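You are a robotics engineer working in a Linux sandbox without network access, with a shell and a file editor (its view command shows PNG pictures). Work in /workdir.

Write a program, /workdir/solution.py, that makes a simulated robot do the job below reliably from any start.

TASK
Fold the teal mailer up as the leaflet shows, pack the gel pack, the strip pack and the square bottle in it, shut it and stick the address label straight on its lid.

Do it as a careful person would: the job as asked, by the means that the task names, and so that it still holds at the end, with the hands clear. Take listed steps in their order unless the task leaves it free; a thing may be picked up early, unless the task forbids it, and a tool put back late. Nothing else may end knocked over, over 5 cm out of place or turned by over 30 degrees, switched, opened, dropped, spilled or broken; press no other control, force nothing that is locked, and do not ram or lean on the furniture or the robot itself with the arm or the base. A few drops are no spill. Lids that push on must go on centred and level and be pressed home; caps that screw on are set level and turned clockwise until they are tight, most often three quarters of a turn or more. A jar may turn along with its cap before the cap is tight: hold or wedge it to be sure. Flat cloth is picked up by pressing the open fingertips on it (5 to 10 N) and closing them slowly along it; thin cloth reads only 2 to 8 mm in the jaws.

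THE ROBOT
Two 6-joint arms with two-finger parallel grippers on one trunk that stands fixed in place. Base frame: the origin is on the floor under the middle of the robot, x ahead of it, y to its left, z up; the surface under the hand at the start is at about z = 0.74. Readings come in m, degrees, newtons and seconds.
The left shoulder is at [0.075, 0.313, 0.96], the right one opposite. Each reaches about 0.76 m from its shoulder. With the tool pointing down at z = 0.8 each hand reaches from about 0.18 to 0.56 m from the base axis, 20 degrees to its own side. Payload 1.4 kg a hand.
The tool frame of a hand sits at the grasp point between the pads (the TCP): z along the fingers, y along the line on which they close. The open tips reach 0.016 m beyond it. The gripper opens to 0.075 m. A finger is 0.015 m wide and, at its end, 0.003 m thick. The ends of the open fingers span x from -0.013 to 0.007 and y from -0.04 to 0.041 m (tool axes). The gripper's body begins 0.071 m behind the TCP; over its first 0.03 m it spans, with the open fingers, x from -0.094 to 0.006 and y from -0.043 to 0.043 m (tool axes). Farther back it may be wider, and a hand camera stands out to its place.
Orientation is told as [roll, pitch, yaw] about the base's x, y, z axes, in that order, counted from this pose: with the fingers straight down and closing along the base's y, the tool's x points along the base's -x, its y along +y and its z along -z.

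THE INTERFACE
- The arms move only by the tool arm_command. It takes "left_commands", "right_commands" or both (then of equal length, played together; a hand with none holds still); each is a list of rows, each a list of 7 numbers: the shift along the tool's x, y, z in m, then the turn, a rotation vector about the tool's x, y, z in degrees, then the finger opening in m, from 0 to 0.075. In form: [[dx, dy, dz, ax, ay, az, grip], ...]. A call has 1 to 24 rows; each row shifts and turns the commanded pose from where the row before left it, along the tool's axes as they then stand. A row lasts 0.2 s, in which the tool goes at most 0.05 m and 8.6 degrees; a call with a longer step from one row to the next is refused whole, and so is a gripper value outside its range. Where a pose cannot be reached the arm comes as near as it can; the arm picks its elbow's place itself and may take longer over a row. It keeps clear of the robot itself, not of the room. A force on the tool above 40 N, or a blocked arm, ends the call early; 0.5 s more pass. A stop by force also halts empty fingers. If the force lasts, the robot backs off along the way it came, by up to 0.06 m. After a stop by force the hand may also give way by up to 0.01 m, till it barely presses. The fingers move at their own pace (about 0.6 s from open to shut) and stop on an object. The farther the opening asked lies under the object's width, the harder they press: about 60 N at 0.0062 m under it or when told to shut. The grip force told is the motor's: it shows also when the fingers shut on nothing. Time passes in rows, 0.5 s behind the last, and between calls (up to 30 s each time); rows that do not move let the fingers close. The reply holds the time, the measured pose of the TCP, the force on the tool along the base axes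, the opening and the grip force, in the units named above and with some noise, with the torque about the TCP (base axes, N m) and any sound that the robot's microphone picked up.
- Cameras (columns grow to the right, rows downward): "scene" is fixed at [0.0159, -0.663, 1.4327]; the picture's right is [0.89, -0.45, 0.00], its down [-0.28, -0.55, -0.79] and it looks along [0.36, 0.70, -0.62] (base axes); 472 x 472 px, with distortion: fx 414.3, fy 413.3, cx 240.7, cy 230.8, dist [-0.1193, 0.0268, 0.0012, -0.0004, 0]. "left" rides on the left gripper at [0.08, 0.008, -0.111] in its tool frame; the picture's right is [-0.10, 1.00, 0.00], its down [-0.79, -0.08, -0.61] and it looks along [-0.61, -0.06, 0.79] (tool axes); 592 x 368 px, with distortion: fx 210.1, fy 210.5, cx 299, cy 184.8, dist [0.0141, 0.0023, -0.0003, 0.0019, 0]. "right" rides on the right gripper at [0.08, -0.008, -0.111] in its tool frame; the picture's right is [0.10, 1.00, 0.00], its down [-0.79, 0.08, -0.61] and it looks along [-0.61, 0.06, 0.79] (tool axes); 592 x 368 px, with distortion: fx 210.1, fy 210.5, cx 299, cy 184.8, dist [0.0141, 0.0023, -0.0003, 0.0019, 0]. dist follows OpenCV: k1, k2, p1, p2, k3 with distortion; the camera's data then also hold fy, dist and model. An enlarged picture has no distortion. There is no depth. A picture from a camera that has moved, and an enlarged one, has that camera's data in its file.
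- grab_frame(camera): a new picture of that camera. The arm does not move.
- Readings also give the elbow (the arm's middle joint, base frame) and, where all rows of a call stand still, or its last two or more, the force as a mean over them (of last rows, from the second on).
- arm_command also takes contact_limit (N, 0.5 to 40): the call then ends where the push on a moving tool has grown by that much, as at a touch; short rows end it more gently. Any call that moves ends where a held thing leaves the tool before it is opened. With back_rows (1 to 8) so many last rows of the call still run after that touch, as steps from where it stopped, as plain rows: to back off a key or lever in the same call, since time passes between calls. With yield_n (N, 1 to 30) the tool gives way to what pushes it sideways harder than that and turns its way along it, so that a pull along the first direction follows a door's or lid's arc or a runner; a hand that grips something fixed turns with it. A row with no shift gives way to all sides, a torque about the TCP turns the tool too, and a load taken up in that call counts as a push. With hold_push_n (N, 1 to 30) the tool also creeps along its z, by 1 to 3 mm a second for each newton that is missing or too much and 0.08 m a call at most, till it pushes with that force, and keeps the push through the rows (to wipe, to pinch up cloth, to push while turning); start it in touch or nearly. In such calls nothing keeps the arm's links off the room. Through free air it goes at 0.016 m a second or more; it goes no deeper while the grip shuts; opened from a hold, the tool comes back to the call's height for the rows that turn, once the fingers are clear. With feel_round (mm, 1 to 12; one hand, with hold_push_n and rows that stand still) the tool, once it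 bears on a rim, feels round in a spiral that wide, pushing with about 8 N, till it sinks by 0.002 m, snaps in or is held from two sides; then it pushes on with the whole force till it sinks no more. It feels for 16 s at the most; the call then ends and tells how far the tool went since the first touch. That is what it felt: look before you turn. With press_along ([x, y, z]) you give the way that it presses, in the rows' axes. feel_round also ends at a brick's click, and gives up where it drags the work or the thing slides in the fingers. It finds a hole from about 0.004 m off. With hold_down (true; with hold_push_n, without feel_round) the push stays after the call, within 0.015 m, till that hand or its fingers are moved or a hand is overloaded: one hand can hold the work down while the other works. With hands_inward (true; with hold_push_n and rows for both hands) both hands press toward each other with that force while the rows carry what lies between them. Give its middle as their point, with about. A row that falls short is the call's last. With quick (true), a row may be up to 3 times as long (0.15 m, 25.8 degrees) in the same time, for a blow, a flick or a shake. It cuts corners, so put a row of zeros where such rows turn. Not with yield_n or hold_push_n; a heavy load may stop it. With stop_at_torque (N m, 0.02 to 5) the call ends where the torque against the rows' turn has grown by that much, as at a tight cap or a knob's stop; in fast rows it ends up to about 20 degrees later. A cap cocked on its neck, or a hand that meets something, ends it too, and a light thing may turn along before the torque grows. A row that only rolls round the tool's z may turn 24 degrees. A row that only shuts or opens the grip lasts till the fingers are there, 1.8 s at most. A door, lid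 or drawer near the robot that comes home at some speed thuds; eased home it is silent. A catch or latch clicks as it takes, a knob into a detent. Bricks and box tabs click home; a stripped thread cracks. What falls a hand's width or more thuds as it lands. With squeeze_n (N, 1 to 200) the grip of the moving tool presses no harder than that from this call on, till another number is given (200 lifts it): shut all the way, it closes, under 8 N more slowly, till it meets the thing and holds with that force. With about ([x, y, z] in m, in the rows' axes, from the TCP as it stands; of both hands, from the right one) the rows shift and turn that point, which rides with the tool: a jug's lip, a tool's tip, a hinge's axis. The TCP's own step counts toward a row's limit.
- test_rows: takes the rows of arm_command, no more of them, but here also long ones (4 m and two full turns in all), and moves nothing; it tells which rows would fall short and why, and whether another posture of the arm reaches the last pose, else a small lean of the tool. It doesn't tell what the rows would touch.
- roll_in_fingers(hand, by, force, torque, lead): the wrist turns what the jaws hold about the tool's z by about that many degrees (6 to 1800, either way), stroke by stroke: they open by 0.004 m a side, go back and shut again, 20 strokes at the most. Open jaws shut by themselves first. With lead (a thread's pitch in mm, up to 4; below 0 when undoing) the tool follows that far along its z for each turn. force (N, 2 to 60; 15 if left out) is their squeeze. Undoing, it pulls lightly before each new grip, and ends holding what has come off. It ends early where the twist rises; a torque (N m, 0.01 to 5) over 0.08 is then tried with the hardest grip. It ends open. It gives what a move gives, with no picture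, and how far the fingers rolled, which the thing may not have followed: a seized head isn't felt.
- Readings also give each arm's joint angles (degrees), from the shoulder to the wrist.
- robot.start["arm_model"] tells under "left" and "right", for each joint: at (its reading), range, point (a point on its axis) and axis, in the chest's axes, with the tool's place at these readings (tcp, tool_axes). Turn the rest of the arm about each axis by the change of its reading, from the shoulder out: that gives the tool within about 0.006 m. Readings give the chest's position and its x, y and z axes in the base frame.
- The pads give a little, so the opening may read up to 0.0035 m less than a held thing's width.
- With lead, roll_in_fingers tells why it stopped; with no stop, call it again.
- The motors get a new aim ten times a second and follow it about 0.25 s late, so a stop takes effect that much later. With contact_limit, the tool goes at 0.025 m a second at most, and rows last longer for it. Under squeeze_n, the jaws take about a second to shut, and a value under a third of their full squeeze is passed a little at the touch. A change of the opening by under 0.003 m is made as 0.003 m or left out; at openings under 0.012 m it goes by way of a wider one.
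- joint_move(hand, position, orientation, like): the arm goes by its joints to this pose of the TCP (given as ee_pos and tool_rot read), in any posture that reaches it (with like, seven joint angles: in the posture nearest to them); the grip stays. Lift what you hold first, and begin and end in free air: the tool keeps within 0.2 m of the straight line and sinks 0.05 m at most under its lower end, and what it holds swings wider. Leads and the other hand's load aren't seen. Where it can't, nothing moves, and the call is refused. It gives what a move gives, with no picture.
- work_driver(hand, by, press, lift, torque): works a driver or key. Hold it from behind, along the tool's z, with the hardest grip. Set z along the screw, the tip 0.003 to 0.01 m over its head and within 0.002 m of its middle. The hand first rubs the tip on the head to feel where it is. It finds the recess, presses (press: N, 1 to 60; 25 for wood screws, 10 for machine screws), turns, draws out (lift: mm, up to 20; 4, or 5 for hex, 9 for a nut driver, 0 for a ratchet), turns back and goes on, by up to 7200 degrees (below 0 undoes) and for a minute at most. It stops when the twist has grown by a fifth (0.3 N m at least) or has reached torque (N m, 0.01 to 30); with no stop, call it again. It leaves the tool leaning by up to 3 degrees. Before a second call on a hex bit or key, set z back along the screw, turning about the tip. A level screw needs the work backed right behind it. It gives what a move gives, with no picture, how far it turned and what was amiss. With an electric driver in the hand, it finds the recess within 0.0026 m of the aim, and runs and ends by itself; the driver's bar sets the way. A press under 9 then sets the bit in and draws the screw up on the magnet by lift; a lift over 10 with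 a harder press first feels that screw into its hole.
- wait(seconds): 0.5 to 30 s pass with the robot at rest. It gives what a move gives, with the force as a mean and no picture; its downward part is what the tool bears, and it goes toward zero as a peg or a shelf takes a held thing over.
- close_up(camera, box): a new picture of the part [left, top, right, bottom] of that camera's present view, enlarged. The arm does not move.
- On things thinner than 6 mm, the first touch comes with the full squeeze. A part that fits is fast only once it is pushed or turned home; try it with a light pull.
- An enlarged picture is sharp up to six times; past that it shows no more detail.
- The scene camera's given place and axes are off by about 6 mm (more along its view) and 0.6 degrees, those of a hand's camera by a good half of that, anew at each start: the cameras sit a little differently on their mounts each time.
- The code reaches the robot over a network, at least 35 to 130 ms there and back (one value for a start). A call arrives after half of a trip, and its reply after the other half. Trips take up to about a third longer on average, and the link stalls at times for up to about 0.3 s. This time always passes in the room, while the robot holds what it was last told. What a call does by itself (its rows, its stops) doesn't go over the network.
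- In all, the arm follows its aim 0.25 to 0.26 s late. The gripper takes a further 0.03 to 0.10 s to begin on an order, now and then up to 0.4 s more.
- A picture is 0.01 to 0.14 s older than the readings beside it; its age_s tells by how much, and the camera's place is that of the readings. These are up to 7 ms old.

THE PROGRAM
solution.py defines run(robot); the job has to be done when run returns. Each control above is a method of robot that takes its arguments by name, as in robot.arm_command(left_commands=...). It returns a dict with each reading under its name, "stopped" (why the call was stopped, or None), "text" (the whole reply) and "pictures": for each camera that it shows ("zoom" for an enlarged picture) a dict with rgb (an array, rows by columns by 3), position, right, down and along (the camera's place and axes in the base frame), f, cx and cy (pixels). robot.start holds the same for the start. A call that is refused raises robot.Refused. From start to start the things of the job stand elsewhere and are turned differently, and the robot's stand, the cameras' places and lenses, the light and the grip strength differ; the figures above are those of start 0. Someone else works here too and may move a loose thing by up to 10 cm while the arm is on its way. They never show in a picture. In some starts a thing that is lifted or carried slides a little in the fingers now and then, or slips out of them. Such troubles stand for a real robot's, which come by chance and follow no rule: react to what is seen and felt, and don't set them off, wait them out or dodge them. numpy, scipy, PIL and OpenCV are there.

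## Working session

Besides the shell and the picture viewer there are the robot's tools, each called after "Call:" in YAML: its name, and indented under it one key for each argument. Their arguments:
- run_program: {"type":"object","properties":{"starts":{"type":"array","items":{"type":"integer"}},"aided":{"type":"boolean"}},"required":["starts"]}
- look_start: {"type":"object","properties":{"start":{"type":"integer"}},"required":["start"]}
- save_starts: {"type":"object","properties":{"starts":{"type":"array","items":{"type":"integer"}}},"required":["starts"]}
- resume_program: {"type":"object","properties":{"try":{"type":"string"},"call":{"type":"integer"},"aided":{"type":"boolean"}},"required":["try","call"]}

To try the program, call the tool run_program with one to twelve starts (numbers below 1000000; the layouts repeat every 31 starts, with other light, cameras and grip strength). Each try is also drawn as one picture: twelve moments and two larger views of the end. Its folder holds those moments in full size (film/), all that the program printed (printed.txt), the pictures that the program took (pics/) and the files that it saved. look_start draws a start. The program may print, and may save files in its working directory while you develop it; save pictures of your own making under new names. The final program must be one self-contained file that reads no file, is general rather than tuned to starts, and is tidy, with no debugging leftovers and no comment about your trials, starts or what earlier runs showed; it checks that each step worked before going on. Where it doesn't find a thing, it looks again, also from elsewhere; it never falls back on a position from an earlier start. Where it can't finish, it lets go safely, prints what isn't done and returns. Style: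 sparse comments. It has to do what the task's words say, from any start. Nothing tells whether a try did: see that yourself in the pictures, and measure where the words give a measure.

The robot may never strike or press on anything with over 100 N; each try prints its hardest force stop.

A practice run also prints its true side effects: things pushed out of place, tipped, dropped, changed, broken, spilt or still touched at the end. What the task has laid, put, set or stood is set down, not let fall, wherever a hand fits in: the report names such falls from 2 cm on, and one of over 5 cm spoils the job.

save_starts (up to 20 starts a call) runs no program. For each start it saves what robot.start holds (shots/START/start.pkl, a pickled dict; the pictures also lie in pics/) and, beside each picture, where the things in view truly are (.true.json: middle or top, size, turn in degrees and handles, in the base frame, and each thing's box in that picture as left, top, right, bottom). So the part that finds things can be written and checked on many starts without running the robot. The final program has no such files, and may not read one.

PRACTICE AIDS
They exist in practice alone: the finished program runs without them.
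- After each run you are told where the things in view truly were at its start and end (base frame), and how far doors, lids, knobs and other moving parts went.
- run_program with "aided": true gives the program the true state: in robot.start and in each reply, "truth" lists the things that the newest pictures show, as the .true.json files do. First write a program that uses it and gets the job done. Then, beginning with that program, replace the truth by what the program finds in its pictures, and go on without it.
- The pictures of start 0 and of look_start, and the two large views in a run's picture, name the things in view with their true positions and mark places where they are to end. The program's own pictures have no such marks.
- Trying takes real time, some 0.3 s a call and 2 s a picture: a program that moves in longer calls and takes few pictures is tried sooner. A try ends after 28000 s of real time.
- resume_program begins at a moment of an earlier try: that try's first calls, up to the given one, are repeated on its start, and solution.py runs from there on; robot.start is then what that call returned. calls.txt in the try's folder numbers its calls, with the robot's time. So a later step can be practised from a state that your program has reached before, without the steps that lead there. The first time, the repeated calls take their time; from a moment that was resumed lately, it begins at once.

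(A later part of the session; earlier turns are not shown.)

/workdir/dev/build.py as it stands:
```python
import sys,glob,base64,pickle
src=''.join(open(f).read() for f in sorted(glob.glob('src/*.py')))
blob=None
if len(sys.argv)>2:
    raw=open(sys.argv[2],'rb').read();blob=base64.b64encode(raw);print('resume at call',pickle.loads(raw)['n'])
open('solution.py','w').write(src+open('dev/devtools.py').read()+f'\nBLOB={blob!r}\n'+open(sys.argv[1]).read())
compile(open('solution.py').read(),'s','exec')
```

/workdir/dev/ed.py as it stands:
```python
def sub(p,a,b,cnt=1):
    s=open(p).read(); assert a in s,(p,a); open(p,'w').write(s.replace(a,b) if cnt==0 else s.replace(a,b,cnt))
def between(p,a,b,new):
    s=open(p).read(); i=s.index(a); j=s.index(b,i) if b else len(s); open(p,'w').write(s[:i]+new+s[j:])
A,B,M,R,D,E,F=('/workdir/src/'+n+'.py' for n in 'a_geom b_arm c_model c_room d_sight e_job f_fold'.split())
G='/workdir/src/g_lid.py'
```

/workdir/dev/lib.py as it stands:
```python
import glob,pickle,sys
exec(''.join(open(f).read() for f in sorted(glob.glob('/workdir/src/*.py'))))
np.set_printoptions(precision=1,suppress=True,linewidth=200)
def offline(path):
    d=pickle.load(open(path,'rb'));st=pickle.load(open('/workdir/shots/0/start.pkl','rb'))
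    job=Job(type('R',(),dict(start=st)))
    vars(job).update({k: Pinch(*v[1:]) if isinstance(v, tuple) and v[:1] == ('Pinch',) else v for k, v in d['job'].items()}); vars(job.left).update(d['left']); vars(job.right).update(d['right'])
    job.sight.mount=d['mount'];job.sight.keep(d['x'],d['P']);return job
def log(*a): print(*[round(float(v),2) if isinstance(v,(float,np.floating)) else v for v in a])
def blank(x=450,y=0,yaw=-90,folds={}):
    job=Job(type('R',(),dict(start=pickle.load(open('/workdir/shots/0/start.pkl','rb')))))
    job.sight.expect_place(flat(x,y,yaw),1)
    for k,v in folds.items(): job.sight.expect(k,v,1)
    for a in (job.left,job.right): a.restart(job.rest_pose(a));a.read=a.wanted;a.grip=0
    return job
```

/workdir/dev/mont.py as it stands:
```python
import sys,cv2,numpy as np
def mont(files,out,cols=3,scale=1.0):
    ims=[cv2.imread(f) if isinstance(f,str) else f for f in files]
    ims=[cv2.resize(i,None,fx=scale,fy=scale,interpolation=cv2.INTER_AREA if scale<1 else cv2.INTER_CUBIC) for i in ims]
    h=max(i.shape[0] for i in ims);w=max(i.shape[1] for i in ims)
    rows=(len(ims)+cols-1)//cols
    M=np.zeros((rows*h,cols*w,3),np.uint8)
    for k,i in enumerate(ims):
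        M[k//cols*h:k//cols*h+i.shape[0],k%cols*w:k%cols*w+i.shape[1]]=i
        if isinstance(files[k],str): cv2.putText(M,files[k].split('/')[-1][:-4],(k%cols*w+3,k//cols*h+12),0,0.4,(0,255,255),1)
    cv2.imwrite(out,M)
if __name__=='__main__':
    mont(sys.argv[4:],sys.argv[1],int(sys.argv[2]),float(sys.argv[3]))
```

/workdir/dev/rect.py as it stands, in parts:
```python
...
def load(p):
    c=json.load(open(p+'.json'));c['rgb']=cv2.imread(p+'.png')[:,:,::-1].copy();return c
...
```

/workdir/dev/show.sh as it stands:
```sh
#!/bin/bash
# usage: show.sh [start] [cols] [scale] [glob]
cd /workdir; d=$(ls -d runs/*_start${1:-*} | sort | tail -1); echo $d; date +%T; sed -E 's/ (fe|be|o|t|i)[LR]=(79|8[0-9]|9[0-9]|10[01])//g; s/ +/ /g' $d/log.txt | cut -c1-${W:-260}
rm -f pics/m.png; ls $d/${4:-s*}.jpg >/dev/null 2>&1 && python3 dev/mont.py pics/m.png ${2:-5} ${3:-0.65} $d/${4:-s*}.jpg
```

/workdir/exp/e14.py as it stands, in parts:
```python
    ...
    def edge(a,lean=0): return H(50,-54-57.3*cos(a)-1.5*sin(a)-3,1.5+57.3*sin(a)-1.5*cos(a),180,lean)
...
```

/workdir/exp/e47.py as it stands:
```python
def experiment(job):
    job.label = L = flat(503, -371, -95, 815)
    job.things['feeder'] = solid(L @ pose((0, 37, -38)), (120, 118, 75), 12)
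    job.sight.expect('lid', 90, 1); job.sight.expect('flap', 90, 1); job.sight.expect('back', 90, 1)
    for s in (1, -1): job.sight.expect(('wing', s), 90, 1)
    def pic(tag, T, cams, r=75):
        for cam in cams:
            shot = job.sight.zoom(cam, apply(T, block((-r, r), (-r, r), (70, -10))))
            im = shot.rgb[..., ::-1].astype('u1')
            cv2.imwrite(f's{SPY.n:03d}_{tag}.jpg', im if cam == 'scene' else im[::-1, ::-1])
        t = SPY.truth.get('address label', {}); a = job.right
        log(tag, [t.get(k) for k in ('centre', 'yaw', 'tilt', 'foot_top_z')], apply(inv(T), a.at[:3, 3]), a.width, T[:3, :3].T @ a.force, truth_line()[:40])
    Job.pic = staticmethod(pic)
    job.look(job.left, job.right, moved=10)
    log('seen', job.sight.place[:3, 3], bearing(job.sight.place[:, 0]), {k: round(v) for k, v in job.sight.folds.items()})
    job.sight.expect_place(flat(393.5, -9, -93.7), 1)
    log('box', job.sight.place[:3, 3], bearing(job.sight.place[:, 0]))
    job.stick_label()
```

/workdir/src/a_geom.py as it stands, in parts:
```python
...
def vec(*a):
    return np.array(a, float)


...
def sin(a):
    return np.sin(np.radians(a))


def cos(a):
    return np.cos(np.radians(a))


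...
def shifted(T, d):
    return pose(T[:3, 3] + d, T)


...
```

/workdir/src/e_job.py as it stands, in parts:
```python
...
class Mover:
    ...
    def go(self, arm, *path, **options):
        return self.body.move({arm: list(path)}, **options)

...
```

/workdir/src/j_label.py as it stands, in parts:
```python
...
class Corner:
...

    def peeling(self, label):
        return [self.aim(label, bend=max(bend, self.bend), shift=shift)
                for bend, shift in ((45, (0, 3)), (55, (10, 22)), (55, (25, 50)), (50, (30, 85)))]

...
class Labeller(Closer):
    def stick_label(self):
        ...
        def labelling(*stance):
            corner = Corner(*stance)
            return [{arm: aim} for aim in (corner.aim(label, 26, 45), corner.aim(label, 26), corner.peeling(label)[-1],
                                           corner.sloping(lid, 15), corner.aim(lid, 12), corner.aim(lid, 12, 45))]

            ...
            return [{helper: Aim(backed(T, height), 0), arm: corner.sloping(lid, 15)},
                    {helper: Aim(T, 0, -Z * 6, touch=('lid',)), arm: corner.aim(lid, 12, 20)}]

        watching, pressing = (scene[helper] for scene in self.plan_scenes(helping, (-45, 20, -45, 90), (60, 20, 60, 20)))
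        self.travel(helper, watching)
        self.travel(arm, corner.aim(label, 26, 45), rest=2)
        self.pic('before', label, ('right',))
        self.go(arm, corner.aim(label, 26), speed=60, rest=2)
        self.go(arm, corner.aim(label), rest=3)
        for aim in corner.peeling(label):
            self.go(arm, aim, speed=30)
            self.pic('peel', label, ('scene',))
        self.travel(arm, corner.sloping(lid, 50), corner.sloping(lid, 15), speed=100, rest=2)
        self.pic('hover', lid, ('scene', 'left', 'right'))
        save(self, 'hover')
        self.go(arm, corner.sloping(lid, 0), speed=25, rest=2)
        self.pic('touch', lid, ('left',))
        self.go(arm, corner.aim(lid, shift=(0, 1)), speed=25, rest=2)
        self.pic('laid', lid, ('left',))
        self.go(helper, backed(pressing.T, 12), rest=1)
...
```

Call:
resume_program:
  try: "069_start6"
  call: 335
  aided: true

```text
start 6: the program ran to its end; ended at 555 s after 46 calls; force stops 0; side effects: none; picture: runs/073_start6/film.png
truly, at the start (base frame, m): teal mailer middle [0.43, -0.059, 0.741], turned -93.0 degrees; gel pack middle [0.517, 0.254, 0.748], turned 119.0 degrees; teal mailer inside top [0.434, -0.059, 0.743], turned -93.0 degrees; strip pack middle [0.413, 0.264, 0.748], turned 61.0 degrees; square bottle middle [0.606, 0.359, 0.755], turned 9.0 degrees; address label middle [0.503, -0.371, 0.815], turned -95.0 degrees; teal mailer right front ear middle [0.343, -0.173, 0.741], turned to -0.0 degrees (shut 90.0, open 0.0); teal mailer front wall middle [0.348, -0.055, 0.741], turned to -0.0 degrees (shut 90.0, open 0.0); teal mailer right outer wall middle [0.424, -0.186, 0.741], turned to -0.0 degrees (shut 90.0, open 0.0); teal mailer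 right wall top middle [0.422, -0.218, 0.741], turned to 0.0 degrees (shut 90.0, open 0.0); teal mailer right inner wall middle [0.421, -0.25, 0.741], turned to 0.0 degrees (shut 90.0, open 0.0); teal mailer left front ear middle [0.354, 0.064, 0.741], turned to -0.0 degrees (shut 90.0, open 0.0); teal mailer right back ear middle [0.506, -0.181, 0.741], turned to 0.0 degrees (shut 90.0, open 0.0); teal mailer back wall middle [0.513, -0.063, 0.741], turned to -0.0 degrees (shut 90.0, open 0.0); teal mailer left outer wall middle [0.436, 0.069, 0.741], turned to -0.0 degrees (shut 90.0, open 0.0); teal mailer left wall top middle [0.438, 0.101, 0.741], turned to 0.0 degrees (shut 90.0, open 0.0)
truly, at the end (base frame, m): teal mailer middle [0.387, -0.007, 0.741], turned -89.0 degrees; gel pack middle [0.516, 0.255, 0.748], turned 120.0 degrees; strip pack middle [0.442, 0.304, 0.748], turned 81.0 degrees; square bottle middle [0.606, 0.359, 0.755], turned 9.0 degrees; address label middle [0.504, -0.37, 0.815], turned -95.0 degrees; teal mailer lid middle [0.388, -0.007, 0.797], turned to 91.5 degrees (shut 90.0, open 0.0); teal mailer left wall top middle [0.386, 0.088, 0.8], turned to 79.5 degrees (shut 90.0, open 0.0); teal mailer left lid wing middle [0.387, 0.075, 0.777], turned to 103.2 degrees (shut 90.0, open 0.0); teal mailer back wall middle [0.441, -0.007, 0.771], turned to 91.1 degrees (shut 90.0, open 0.0); teal mailer tuck flap middle [0.336, -0.008, 0.769], turned to 88.1 degrees (shut 90.0, open 0.0); teal mailer front wall middle [0.333, -0.008, 0.77], turned to 89.3 degrees (shut 90.0, open 0.0); teal mailer left inner wall middle [0.386, 0.084, 0.772], turned to 99.6 degrees (shut 90.0, open 0.0); teal mailer left outer wall middle [0.386, 0.091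, 0.771], turned to 89.6 degrees (shut 90.0, open 0.0); teal mailer right wall top middle [0.389, -0.103, 0.8], turned to 80.2 degrees (shut 90.0, open 0.0); teal mailer left front ear middle [0.355, 0.087, 0.769], turned to 89.5 degrees (shut 90.0, open 0.0); teal mailer right inner wall middle [0.389, -0.099, 0.772], turned to 99.0 degrees (shut 90.0, open 0.0)
truly, parts that move: teal mailer right front ear turns from 90 (shut) to 0 (open) degrees: -0 at the start, -0 to 89.5 on the way, 89.5 at the end; teal mailer front wall turns from 90 (shut) to 0 (open) degrees: -0 at the start, -0 to 89.3 on the way, 89.3 at the end; teal mailer right outer wall turns from 90 (shut) to 0 (open) degrees: -0 at the start, -0 to 89.6 on the way, 89.6 at the end; teal mailer right wall top turns from 90 (shut) to 0 (open) degrees: 0 at the start, 0 to 80.2 on the way, 80.2 at the end; teal mailer right inner wall turns from 90 (shut) to 0 (open) degrees: 0 at the start, 0 to 99 on the way, 99 at the end; teal mailer left front ear turns from 90 (shut) to 0 (open) degrees: -0 at the start, -0 to 89.5 on the way, 89.5 at the end; teal mailer right back ear turns from 90 (shut) to 0 (open) degrees: 0 at the start, 0 to 0 on the way, 0 at the end; teal mailer back wall turns from 90 (shut) to 0 (open) degrees: -0 at the start, -0 to 91.3 on the way, 91.1 at the end
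```

```bash
cd /workdir; W=200 dev/show.sh 6 5 0.62
```

```text
runs/073_start6
01:12:14
[4] look 0.54 
[4] seen [401.5 -10.9 740. ] -93.63 {'front': 85, 'back': 90, 'lid': 89, 'flap': 89, ('front ear', 1): 90, ('back ear', 1): 90, ('wing', 1): 90, ('outer', 1): 90, ('top', 1): 90, ('inner', 1): 90, ('f
[4] box [393.5 -9. 740. ] -93.7
[4] plan labelling [-1. -1. 15. 34.] [15. 70. 42. 50. 5. 50.] 0.0 
[4] plan helping [-60. 19. -79. 96.] [32. 80. 45. 50. 9. 17.] 0.05 
[7] before [[0.503, -0.371, 0.815], -95.0, 0, [0.814, 0.816]] [-21.3 -66.9 30.3] 25.6 [-0. 0.3 0.1] 
[11] peel [[0.504, -0.37, 0.815], -95.0, 0, [0.814, 0.816]] [-33.1 -28.5 11.4] 0.0 [-0.3 -2.5 2.9] 
[13] peel [[0.504, -0.37, 0.815], -95.0, 0, [0.814, 0.816]] [-34.7 -13.4 36. ] 0.0 [-0.1 0.4 -1.2] 
[15] peel [[0.504, -0.37, 0.815], -95.0, 0, [0.814, 0.816]] [-33.9 0.4 60.9] 0.0 [ 0.2 -2.7 3.6] 
[17] peel [[0.504, -0.37, 0.815], -95.0, 0, [0.814, 0.816]] [-33.5 4.3 95. ] 0.0 [ 0.1 -1.1 1.7] 
[22] hover [[0.504, -0.37, 0.815], -95.0, 0, [0.814, 0.816]] [-33.9 -19.4 59.5] 0.0 [-0.4 0.8 0.1] [0.394, -0.009, 0.741] -94.0 t0 lid=91 t
[22] SAVED hover
[24] touch [[0.504, -0.37, 0.815], -95.0, 0, [0.814, 0.816]] [-32.2 -19.3 42.4] 0.0 [-0.2 0.9 -0.2] [0.394, -0.009, 0.741] -94.0 t0 lid=91 f
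[26] laid [[0.504, -0.37, 0.815], -95.0, 0, [0.814, 0.816]] [-32. -28.9 9.1] 0.0 [ 0.2 -0.8 1. ] [0.394, -0.009, 0.741] -94.0 t0 front=89
[30] open [[0.504, -0.37, 0.815], -95.0, 0, [0.814, 0.816]] [-30.4 -29.9 11.3] 12.0 [ 0.2 -1.1 1.4] [0.394, -0.009, 0.741] -94.0 t0 lid=91 f
[32] out [[0.504, -0.37, 0.815], -95.0, 0, [0.814, 0.816]] [-21. -66.3 36.1] 12.0 [ 1.1 -1.4 1. ] [0.394, -0.009, 0.741] -94.0 t0 lid=91 b
[46] done [[0.504, -0.37, 0.815], -95.0, 0, [0.814, 0.816]] [286.5 -76.3 141.3] 12.0 [-0.1 -0.1 0.9] [0.387, -0.007, 0.741] -89.0 t0 lid=92 t
[46] real 63.66 cpu 3.64
```

View /workdir/pics/m.png

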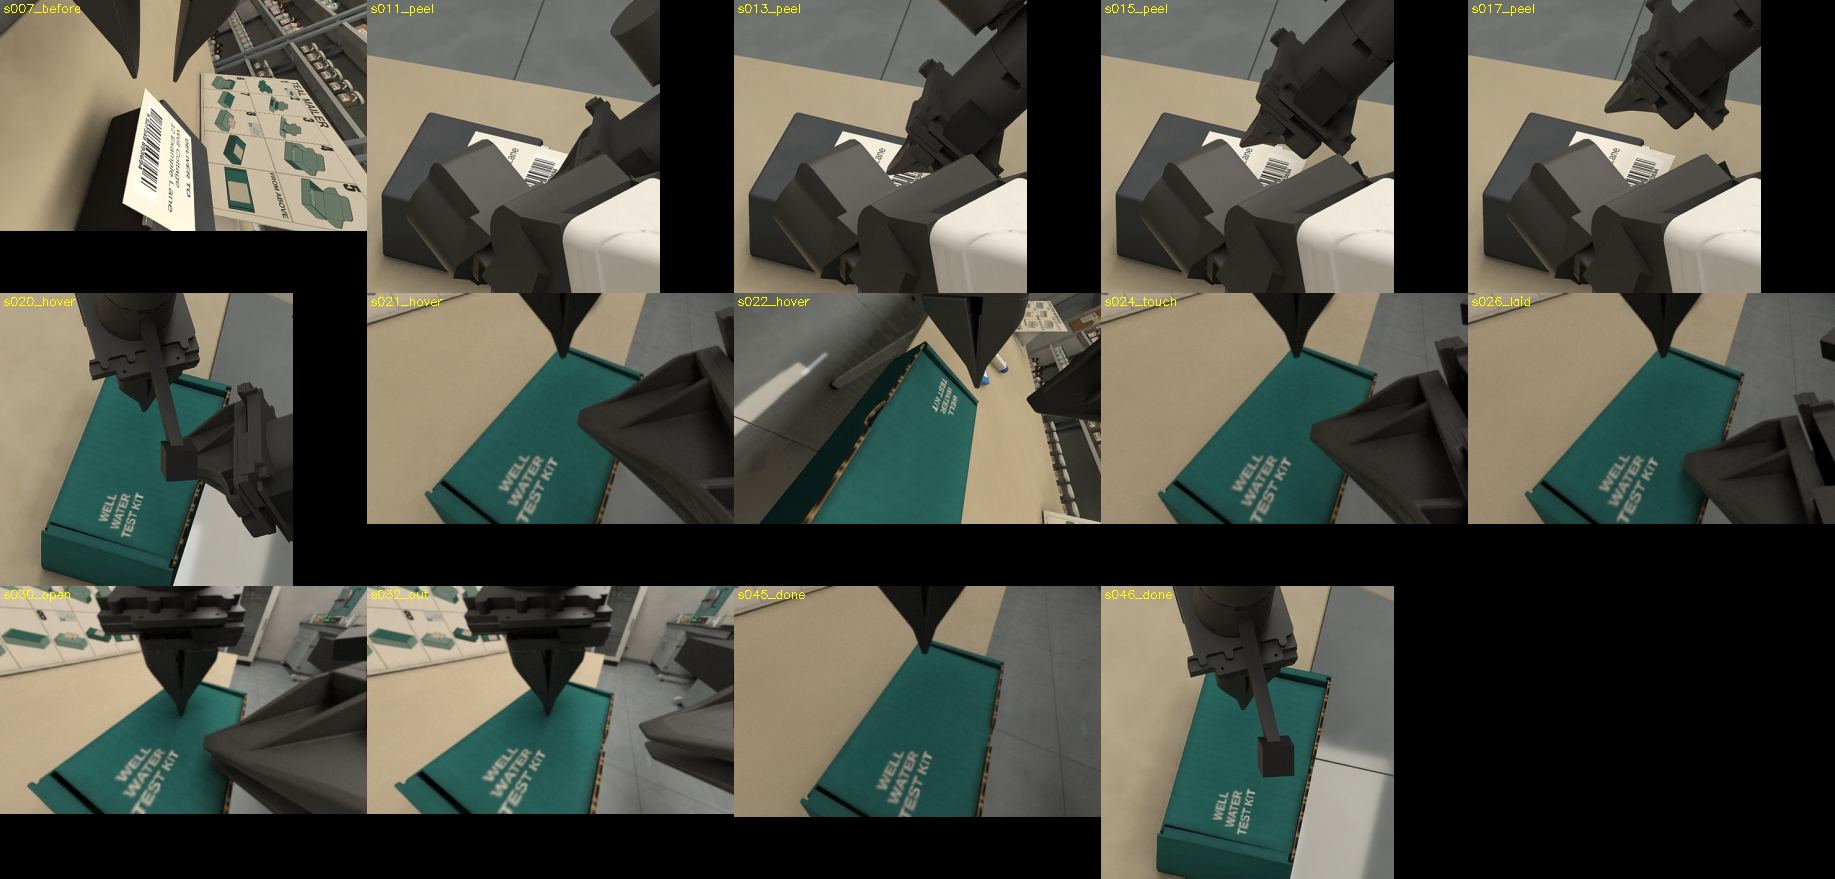

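```bash
cd /workdir; python3 - <<'E'
exec(open('dev/ed.py').read())
J='src/j_label.py'
sub(J,'''    def peeling(self''','''    def reaching(self, label, back):
        """The open fingers level with the label's free edge."""
        aim = self.aim(label, 28, shift=(0, -16 * sin(self.bend)))
        aim.T = shifted(aim.T, label[:3, :3] @ vec(sin(self.slant), -cos(self.slant), 0) * back)
        return aim

    def peeling(self''')
sub(J,'corner.aim(label, 26, 45)','corner.reaching(label, 45)',0)
sub(J,'corner.aim(label, 26)','corner.reaching(label, 0)',0)
sub(J,"self.go(arm, corner.aim(label), rest=3)","self.go(arm, corner.aim(label, shift=(0, -3)), rest=3)")
sub(J,"self.pic('peel', label, ('scene',))","self.pic('peel', label, ('left',))")
E
python3 dev/dry.py exp/e47.py runs/069_start6/state_shut.pkl | grep plan;  python3 dev/build.py exp/e47.py runs/069_start6/state_shut.pkl
```

```text
plan labelling [ 1. -1. 18. 32.] [13. 66. 35. 50.  5. 50.] 0.0 
plan helping [-43.  19. -49.  91.] [28. 77. 38. 50.  9. 20.] 0.0 
resume at call 335
```

Call:
resume_program:
  try: "069_start6"
  call: 335
  aided: true

```text
start 6: the program ran to its end; ended at 554 s after 46 calls; force stops 0; side effects: none; picture: runs/074_start6/film.png
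truly, at the start (base frame, m): teal mailer middle [0.43, -0.059, 0.741], turned -93.0 degrees; gel pack middle [0.517, 0.254, 0.748], turned 119.0 degrees; teal mailer inside top [0.434, -0.059, 0.743], turned -93.0 degrees; strip pack middle [0.413, 0.264, 0.748], turned 61.0 degrees; square bottle middle [0.606, 0.359, 0.755], turned 9.0 degrees; address label middle [0.503, -0.371, 0.815], turned -95.0 degrees; teal mailer right front ear middle [0.343, -0.173, 0.741], turned to -0.0 degrees (shut 90.0, open 0.0); teal mailer front wall middle [0.348, -0.055, 0.741], turned to -0.0 degrees (shut 90.0, open 0.0); teal mailer right outer wall middle [0.424, -0.186, 0.741], turned to -0.0 degrees (shut 90.0, open 0.0); teal mailer right wall top middle [0.422, -0.218, 0.741], turned to 0.0 degrees (shut 90.0, open 0.0); teal mailer right inner wall middle [0.421, -0.25, 0.741], turned to 0.0 degrees (shut 90.0, open 0.0); teal mailer left front ear middle [0.354, 0.064, 0.741], turned to -0.0 degrees (shut 90.0, open 0.0); teal mailer right back ear middle [0.506, -0.181, 0.741], turned to 0.0 degrees (shut 90.0, open 0.0); teal mailer back wall middle [0.513, -0.063, 0.741], turned to -0.0 degrees (shut 90.0, open 0.0); teal mailer left outer wall middle [0.436, 0.069, 0.741], turned to -0.0 degrees (shut 90.0, open 0.0); teal mailer left wall top middle [0.438, 0.101, 0.741], turned to 0.0 degrees (shut 90.0, open 0.0)
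truly, at the end (base frame, m): gel pack middle [0.516, 0.255, 0.748], turned 120.0 degrees; strip pack middle [0.442, 0.304, 0.748], turned 81.0 degrees; square bottle middle [0.606, 0.359, 0.755], turned 9.0 degrees; address label middle [0.402, -0.012, 0.799], turned -100.0 degrees; teal mailer lid middle [0.395, -0.008, 0.797], turned to 91.5 degrees (shut 90.0, open 0.0); teal mailer left wall top middle [0.402, 0.087, 0.8], turned to 79.5 degrees (shut 90.0, open 0.0); teal mailer left lid wing middle [0.402, 0.074, 0.777], turned to 103.2 degrees (shut 90.0, open 0.0); teal mailer left inner wall middle [0.402, 0.083, 0.772], turned to 99.6 degrees (shut 90.0, open 0.0); teal mailer front wall middle [0.34, -0.003, 0.77], turned to 89.3 degrees (shut 90.0, open 0.0); teal mailer tuck flap middle [0.343, -0.003, 0.769], turned to 88.0 degrees (shut 90.0, open 0.0); teal mailer left front ear middle [0.372, 0.09, 0.769], turned to 89.5 degrees (shut 90.0, open 0.0); teal mailer left outer wall middle [0.402, 0.09, 0.771], turned to 89.6 degrees (shut 90.0, open 0.0); teal mailer back wall middle [0.447, -0.012, 0.771], turned to 91.0 degrees (shut 90.0, open 0.0); teal mailer right wall top middle [0.386, -0.103, 0.8], turned to 80.2 degrees (shut 90.0, open 0.0); teal mailer right inner wall middle [0.386, -0.099, 0.772], turned to 99.0 degrees (shut 90.0, open 0.0); teal mailer right front ear middle [0.355, -0.1, 0.769], turned to 89.5 degrees (shut 90.0, open 0.0)
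truly, parts that move: teal mailer right front ear turns from 90 (shut) to 0 (open) degrees: -0 at the start, -0 to 89.5 on the way, 89.5 at the end; teal mailer front wall turns from 90 (shut) to 0 (open) degrees: -0 at the start, -0 to 89.3 on the way, 89.3 at the end; teal mailer right outer wall turns from 90 (shut) to 0 (open) degrees: -0 at the start, -0 to 89.6 on the way, 89.6 at the end; teal mailer right wall top turns from 90 (shut) to 0 (open) degrees: 0 at the start, 0 to 80.2 on the way, 80.2 at the end; teal mailer right inner wall turns from 90 (shut) to 0 (open) degrees: 0 at the start, 0 to 99 on the way, 99 at the end; teal mailer left front ear turns from 90 (shut) to 0 (open) degrees: -0 at the start, -0 to 89.5 on the way, 89.5 at the end; teal mailer right back ear turns from 90 (shut) to 0 (open) degrees: 0 at the start, 0 to 0 on the way, 0 at the end; teal mailer back wall turns from 90 (shut) to 0 (open) degrees: -0 at the start, -0 to 91.3 on the way, 91 at the end
```

```bash
cd /workdir; W=200 dev/show.sh 6 5 0.62
```

```text
runs/074_start6
01:14:19
[4] look 0.54 
[4] seen [401.6 -9.4 740. ] -93.68 {'front': 85, 'back': 90, 'lid': 89, 'flap': 89, ('front ear', 1): 90, ('back ear', 1): 90, ('wing', 1): 90, ('outer', 1): 90, ('top', 1): 90, ('inner', 1): 90, ('fr
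[4] box [393.5 -9. 740. ] -93.7
[4] plan labelling [ 1. -1. 16. 34.] [15. 69. 38. 50. 5. 50.] 0.0 
[4] plan helping [-40. 18. -50. 91.] [31. 80. 43. 50. 9. 20.] 0.0 
[7] before [[0.503, -0.371, 0.815], -95.0, 0, [0.814, 0.816]] [ 43.4 -75.3 -2.4] 28.1 [0. 0.3 0.6] 
[11] peel [[0.505, -0.371, 0.826], -95.0, 0, [0.814, 0.838]] [ 33.6 -23.1 13.3] 0.0 [ 0.1 -4.2 3.8] 
[13] peel [[0.504, -0.37, 0.828], -96.0, 0, [0.814, 0.842]] [ 33.5 -21.2 16.4] 0.0 [-0.7 -5.4 8.5] 
[15] peel [[0.51, -0.367, 0.843], -98.0, 26, [0.815, 0.87]] [ 27.1 -24.5 39.9] 0.0 [0.5 0.8 4.4] 
[17] peel [[0.521, -0.373, 0.875], -95.0, 60, [0.832, 0.918]] [32.3 4.2 94.7] 0.0 [ 0. -1.4 2.2] 
[22] hover [[0.405, -0.012, 0.831], -97.0, 38, [0.8, 0.861]] [ 32.6 -19. 57.5] 0.0 [-0.4 0.6 0.2] [0.394, -0.009, 0.741] -94.0 t0 lid=91 t
[22] SAVED hover
[24] touch [[0.407, -0.012, 0.822], -98.0, 24, [0.798, 0.845]] [ 34.1 -19. 41.4] 0.0 [-0.2 0.5 0.2] [0.394, -0.009, 0.741] -94.0 t0 lid=91 t
[26] laid [[0.405, -0.011, 0.807], -100.0, 3, [0.797, 0.817]] [ 32.7 -26. 13.5] 0.0 [ 0.2 -1.7 0.4] [0.395, -0.008, 0.741] -94.0 t0 lid=91 f
[30] open [[0.403, -0.011, 0.804], -100.0, 3, [0.797, 0.811]] [ 33.5 -28. 13.2] 12.0 [ 0.4 -2.8 1.4] [0.394, -0.008, 0.741] -95.0 t0 lid=91 f
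[32] out [[0.401, -0.011, 0.8], -100.0, 3, [0.797, 0.802]] [ 45.8 -65.1 35.7] 12.0 [ 1.1 -2.5 1.2] [0.394, -0.008, 0.741] -95.0 t0 lid=91 b
[46] done [[0.402, -0.012, 0.799], -100.0, 3, [0.797, 0.802]] [286.4 -75.9 140.9] 12.0 [ 0. -0.3 1.2] [0.394, -0.008, 0.741] -95.0 t0 lid=92 t
[46] real 78.98 cpu 3.17
```

View /workdir/pics/m.png

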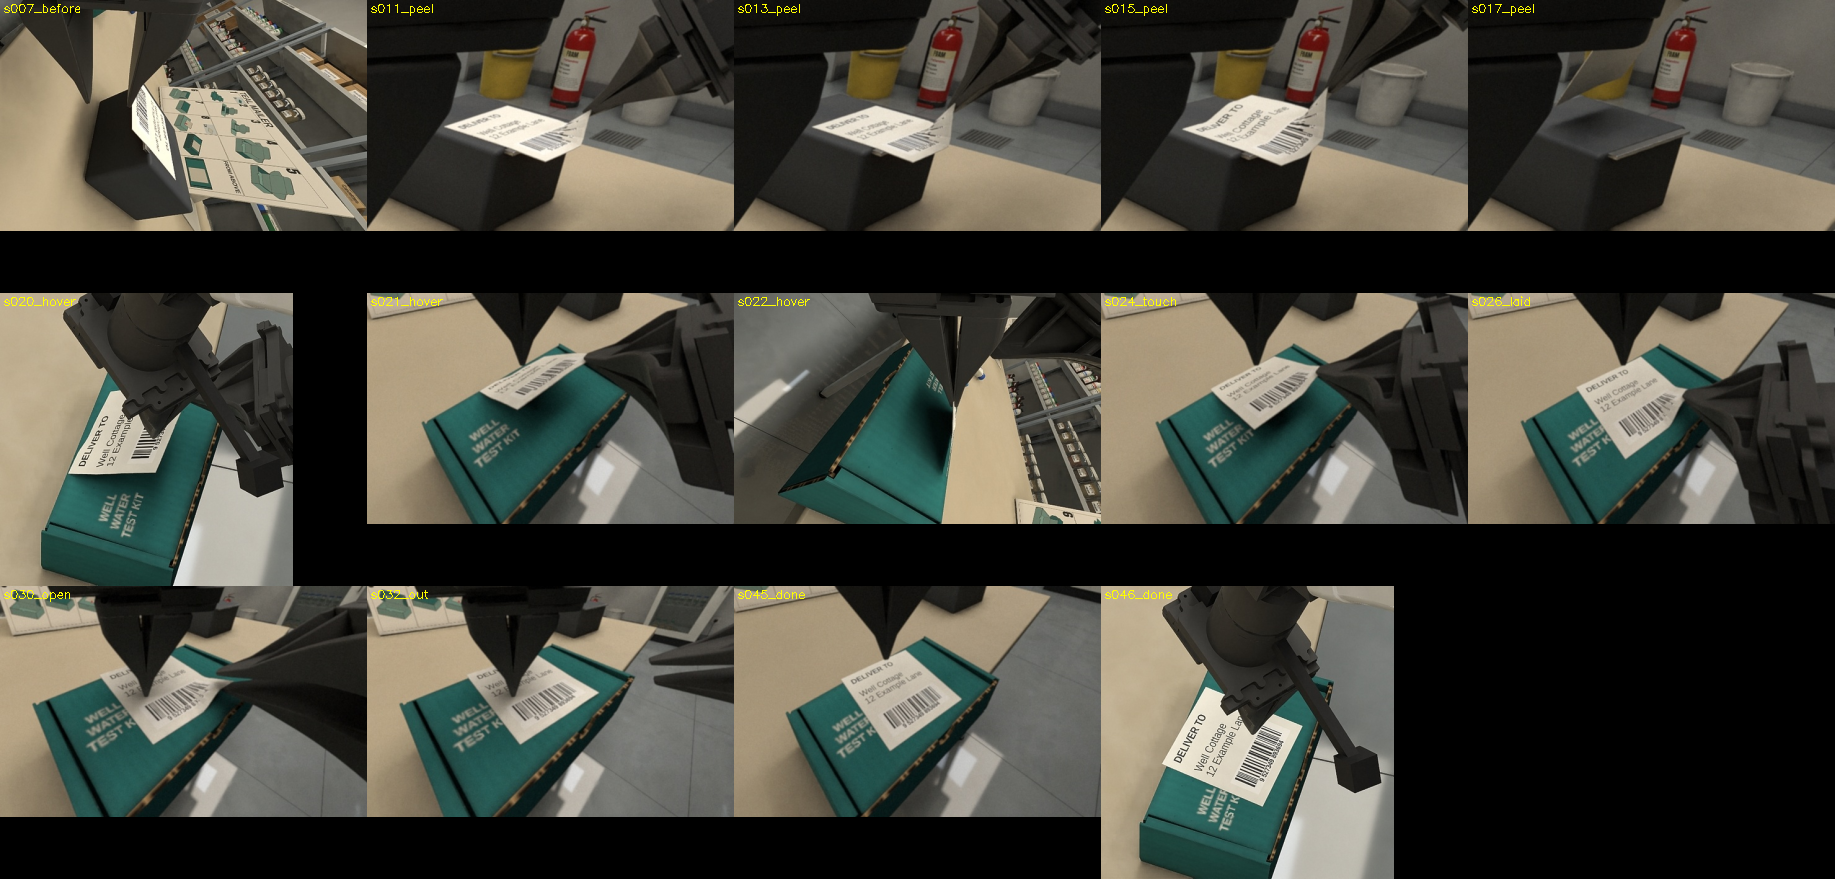

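```bash
cd /workdir; ls pics | head -30; ls runs/003*/ runs/004*/ | head -60; ls runs/074_start6/pics | head -40
```

```text
m.png
r.png
runs/003_start4/:
calls.txt
film.png
printed.txt
solution.py

runs/004_start4/:
calls.txt
film.png
printed.txt
solution.py
385_right.json
385_right.png
387_zoom.json
387_zoom.png
388_left.json
388_left.png
389_right.json
389_right.png
392_zoom.json
392_zoom.png
396_zoom.json
396_zoom.png
398_zoom.json
398_zoom.png
400_zoom.json
400_zoom.png
402_zoom.json
402_zoom.png
406_zoom.json
406_zoom.png
407_zoom.json
407_zoom.png
408_zoom.json
408_zoom.png
410_zoom.json
410_zoom.png
412_zoom.json
412_zoom.png
416_zoom.json
416_zoom.png
418_zoom.json
418_zoom.png
432_zoom.json
432_zoom.png
433_zoom.json
433_zoom.png
```

```bash
cd /workdir; grep -il -E "drag|slide|cage" exp/*.py dev/*.py; for f in 3 4 5; do echo "--- e$f"; head -c 1300 exp/e$f.py; done; for d in runs/00[5-9]* runs/01[0-2]*; do echo $d; ls $d | tr '\n' ' ' | cut -c1-100; echo; done
```

```text
--- e3
def experiment(job):
    S=job.sight;L,R=job.left,job.right
    job.go(L,shifted(L.aim,(0,0,-12)))
    B=S.place
    def H(x,y,z,lean=0): return B@hand((x,y,z),90,lean,180)
    def ang(name): f=true_folds();return ','.join(f'{f.get(n,-9):.0f}' for n in name)
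    def scoop(name,y,hinge,edge,push=22,top=30):
        job.go(R,H(edge+11,y,70))
        job.body.jump(R,H(edge+11,y,25))
        job.go(R,H(edge+9,y,-6),speed=40)
        r=edge+3-push-hinge
        job.go(R,H(edge+3-push,y,-4),*[H(hinge+np.sqrt(r*r-z*z) if r>60 else hinge+r-z*.15,y,z) for z in np.linspace(0,top,6)],speed=25)
        log('scoop',ang(name),state(job,R))
        job.go(R,H(edge+12,y,top),H(edge+12,y,3));log('free',ang(name))
    def arc(name,y,hinge,r,a0,a1,hold=0):
        job.go(R,*[H(hinge+r*cos(a)+3,y,2+r*sin(a)) for a in np.linspace(a0,a1,8)],speed=50)
        a=ang(name);st=state(job,R)
        if hold: job.robot.wait(seconds=hold)
        job.go(R,*[H(hinge+r*cos(a)+3,y,2+r*sin(a)) for a in np.linspace(a1,a0,6)],speed=80)
        log('arc',a1,hold,a,'->',ang(name),st)
    n=[('back ear',1),'back']
    scoop(n,77,95,143)
    job.go(R,H(125,77,4),H(122,77,15),speed=30);log(ang(n))
    arc(n,77,95,28,25,90)
    arc(n,77,95,28,25,90)
    arc(n,77,95,28,25,90,30)
    arc(n,77,95,28,25,120)
    arc(n,77,95,--- e4
def experiment(job):
    S=job.sight;L,R=job.left,job.right
    job.go(L,shifted(L.aim,(0,0,-12)))
    B=S.place
    def H(x,y,z,lean=0): return S.place@hand((x,y,z),90,lean,180)
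    def tip(): return apply(inv(S.place),R.at[:3,3])
    def ang(name): f=true_folds();return ','.join(f'{f.get(n,-9):.0f}' for n in name)
    def scoop(name,y,hinge,edge,push=22,top=28):
        job.go(R,H(edge+11,y,70))
        job.body.jump(R,H(edge+11,y,25))
        S.expect_place(S.place,3);S.fit([S.shoot('right')])
        job.go(R,H(edge+11,y,-11),speed=40,rest=1);a=tip()
        job.go(R,H(edge+3-push,y,-7),speed=30);b=tip()
        r=edge+3-push-hinge
        job.go(R,*[H(hinge+np.sqrt(r*r-z*z) if r>60 else hinge+r-z*.15,y,z) for z in np.linspace(0,top,6)],speed=25)
        log('scoop',a,b,ang(name),state(job,R))
    def arc(name,y,hinge,r,a0,a1,hold=0):
        job.go(R,*[H(hinge+r*cos(a)+3,y,2+r*sin(a)) for a in np.linspace(a0,a1,8)],speed=70)
        a=ang(name);st=state(job,R)
        if hold: job.robot.wait(seconds=hold)
        job.go(R,*[H(hinge+r*cos(a)+3,y,2+r*sin(a)) for a in np.linspace(a1,a0,6)],speed=100)
        log('arc',a1,hold,a,'->',ang(name),st)
    n=[('back ear',1),'back']
    scoop(n,77,95,143)
    arc(n,77,95,28,60,90)
    arc(n,77,95,28,40,90)
    arc(n,77,95,28,30,90,20)--- e5
def experiment(job):
    S=job.sight;L,R=job.left,job.right
    job.go(L,shifted(L.aim,(0,0,-12)))
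    def H(x,y,z,lean=0): return S.place@hand((x,y,z),90,lean,180)
    def tip(): return apply(inv(S.place),R.at[:3,3])
    def ang(name): f=true_folds();return ','.join(f'{f.get(n,-9):.1f}' for n in name)
    def trial(name,y,edge,steps,lean=0,pic=False):
        job.go(R,H(edge+11,y,45,lean))
        job.body.jump(R,H(edge+11,y,20,lean))
        S.expect_place(S.place,3);S.fit([S.shoot('right')])
        out=[]
        for x,z in steps:
            job.go(R,H(edge+3+x,y,z,lean),speed=30)
            out.append(f"({x},{z})->{tip()[[0,2]]-(edge+3,0)}F{(S.place[:3,:3].T@R.force)[[0,2]].round(0)} {ang(name)}")
            if pic and x<0 and z<9:
                s=S.zoom('right',apply(R.at,[(0,-20,0),(0,20,0)]),10);cv2.imwrite(f's{SPY.n:03d}.jpg',s.rgb[::-1,::-1,::-1].astype('u1'))
        log(name[0],lean,'\n    '+'\n    '.join(out))
        job.go(R,H(edge+15,y,25,lean))
    n=[('back ear',1)]
    trial(n,77,143,[(8,-11),(-22,-7),(-22,-3),(-22,0),(-22,3),(-22,6),(-22,10),(-22,14)],pic=True)
    trial(n,77,143,[(8,-5),(-22,-4),(-22,3),(-22,8),(-22,13)])
    n=[('inner',1),('top',1),('outer',1)]
    trial(n,0,218,[(8,-7),(-22,-5),(-22,-1),(-22,3),(-22,7),(-22,12),(-22,17)])
    trial(n,runs/005_start14
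calls.txt film.png log.pkl printed.txt solution.py 

runs/005_start4
calls.txt film.png log.pkl printed.txt solution.py 

runs/005_start6
calls.txt film.png log.pkl printed.txt solution.py 

runs/006_start6
calls.txt film.png log.txt printed.txt s039_down.jpg s040_down.jpg s042_touch.jpg s043_touch.jpg s04

runs/007_start4
calls.txt film.png log.txt printed.txt s029_touch.jpg s031_up.jpg s033_x200.jpg s035_x170.jpg s037_x

runs/008_start4
calls.txt film film.png log.txt pics printed.txt s011.jpg s014.jpg s017.jpg s030.jpg s033.jpg s036.j

runs/009_start4
calls.txt film film.png log.txt pics printed.txt s011.jpg s015.jpg s039.jpg s043.jpg s067.jpg s071.j

runs/010_start4
calls.txt film film.png log.txt pics printed.txt s022_a.jpg s030_b.jpg s036_c.jpg s042_d.jpg s044_e.

runs/011_start4
calls.txt film film.png log.txt pics printed.txt s022_a.jpg s029_b.jpg s036_c.jpg s041_d.jpg s043_e.

runs/012_start4
calls.txt film film.png log.txt pics printed.txt s008.jpg s010.jpg s012.jpg s014.jpg s016.jpg soluti
```

```bash
cd /workdir; python3 - <<'E'
import json,glob,collections
for s in range(31):
    T={}
    for f in glob.glob(f'shots/{s}/pics/*.true.json'):
        t=json.load(open(f))
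        for x in (t if isinstance(t,list) else t.get('things',t)): T[x['name']]=x
    f=lambda n:(f"{T[n]['centre'][0]*1000:.0f},{T[n]['centre'][1]*1000:.0f},{T[n]['yaw']:.0f}" if n in T else '-')
    oth=[f"{n[:14]}({x['centre'][0]*1000:.0f},{x['centre'][1]*1000:.0f})" for n,x in T.items() if not n.startswith('teal') and n not in('gel pack','strip pack','square bottle','address label','label feeder')]
    print(s,'M',f('teal mailer'),'G',f('gel pack'),'S',f('strip pack'),'B',f('square bottle'),'L',f('address label'),*oth)
print([ (n,T[n]['size']) for n in ('gel pack','strip pack','square bottle') if n in T])
E
```

```text
0 M 364,6,-101 G 546,207,161 S 404,346,-76 B 312,286,113 L 407,-370,-76
1 M 447,64,-68 G 645,327,159 S 534,384,103 B 447,461,-31 L 402,-277,-102 manifold lid(393,824) stopcock holde(500,840)
2 M 463,5,-92 G 575,401,18 S 446,375,92 B 378,274,161 L 491,-381,-102
3 M 478,-64,23 G 409,280,-32 S 644,337,-155 B 593,223,-140 L 584,-293,-78
4 M 367,-11,-109 G 449,292,-144 S 580,221,51 B 371,397,-44 L 366,-377,-80 manifold lid(293,774) stopcock holde(400,790)
5 M 388,-30,-84 G 594,108,61 S 484,290,140 B 401,182,-91 L 555,-413,-98 manifold lid(343,674)
6 M 430,-59,-93 G 517,254,119 S 413,264,61 B 606,359,9 L 503,-371,-95
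7 M 366,-105,-28 G 497,347,65 S 275,154,10 B 325,263,125 L 476,-406,-72
8 M 306,38,-103 G 530,139,-23 S 548,256,-48 B 305,366,125 L 378,-392,-59
9 M 445,14,-60 G 564,258,93 S 435,327,-3 B 344,281,99 L 645,-225,-93
10 M 458,-55,-116 G 365,314,165 S 617,219,171 B 438,219,-21 L 502,-387,-74
11 M 402,42,-83 G 583,184,113 S 535,328,-71 B 415,261,93 L 413,-413,-115 manifold lid(393,724)
12 M 480,-122,-117 G 746,212,-104 S 541,177,-111 B 542,329,-148 L 474,-426,-120 manifold lid(443,674) stopcock holde(550,690)
13 M 435,66,-91 G 612,172,9 S 574,297,-85 B 378,334,-178 L 402,-438,-76
14 M 434,-61,-91 G 461,218,-11 S 700,185,-162 B 574,184,133 L 658,-382,-76
15 M 474,3,-87 G 664,285,114 S 473,314,-19 B 421,430,-115 L 517,-391,-56 manifold lid(443,774) stopcock holde(550,790)
16 M 443,61,-116 G 683,265,118 S 499,352,-129 B 386,303,155 L 586,-373,-72
17 M 384,-64,-111 G 361,333,31 S 286,216,-140 B 498,177,150 L 521,-327,-125
18 M 349,-51,-115 G 444,295,134 S 594,229,-99 B 316,258,109 L 461,-397,-115
19 M 420,-15,-103 G 636,212,-163 S 453,272,-94 B 378,226,-90 L 640,-417,-112 manifold lid(393,674) stopcock holde(500,690)
20 M 358,-155,-56 G 423,174,-161 S 388,281,96 B 313,133,-64 L 499,-391,-114
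21 M 379,40,-90 G 576,207,174 S 293,217,-175 B 369,342,-138 L 517,-312,-79
22 M 406,-6,-63 G 612,219,176 S 462,295,81 B 600,128,-22 L 552,-405,-105 manifold lid(343,724) stopcock holde(450,740)
23 M 450,81,-142 G 385,301,-141 S 634,337,88 B 435,442,-30 L 586,-255,-94
24 M 427,38,-126 G 556,283,134 S 370,262,-16 B 329,394,168 L 370,-389,-109
25 M 461,-190,-86 G 649,195,21 S 532,152,-115 B 396,109,-140 L 613,-503,-80
26 M 443,-138,-111 G 520,215,-84 S 389,116,103 B 392,224,127 L 438,-522,-100
27 M 490,30,-129 G 546,275,-35 S 564,396,82 B 410,248,-108 L 571,-319,-81
28 M 467,-74,-111 G 601,280,-142 S 696,176,2 B 422,230,117 L 462,-451,-75 manifold lid(443,674)
29 M 464,-9,-81 G 536,409,38 S 643,301,-40 B 437,296,99 L 565,-284,-126
30 M 457,144,-93 G 734,261,111 S 564,393,165 B 430,452,-5 L 480,-300,-75
[('gel pack', [0.09, 0.048, 0.017]), ('strip pack', [0.085, 0.036, 0.017]), ('square bottle', [0.085, 0.03, 0.03])]
```

```bash
cd /workdir; python3 - <<'E'
import json,cv2,numpy as np
rows=[]
for n in ('gel pack','strip pack','square bottle'):
    c=[]
    for s in range(31):
        for cam in('left','right'):
            t=json.load(open(f'shots/{s}/pics/000_{cam}.true.json'))
            for x in (t if isinstance(t,list) else t.get('things',t)):
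                if x['name']==n:
                    l,tp,r,b=x['box'];c.append(((r-l)*(b-tp),s,cam,x['box']))
    c.sort(reverse=True);tiles=[]
    for _,s,cam,(l,tp,r,b) in c[:10]:
        im=cv2.imread(f'shots/{s}/pics/000_{cam}.png');h=max(r-l,b-tp)*.65
        M=np.array([[80/h,0,80-80/h*(l+r)/2],[0,80/h,80-80/h*(tp+b)/2]])
        tiles.append(cv2.warpAffine(im,M,(160,160),flags=cv2.INTER_CUBIC))
    rows.append(np.hstack(tiles))
cv2.imwrite('pics/m.png',np.vstack(rows))
E
```

```text
Traceback (most recent call last):
  File "<stdin>", line 10, in <module>
KeyError: 'box'
```

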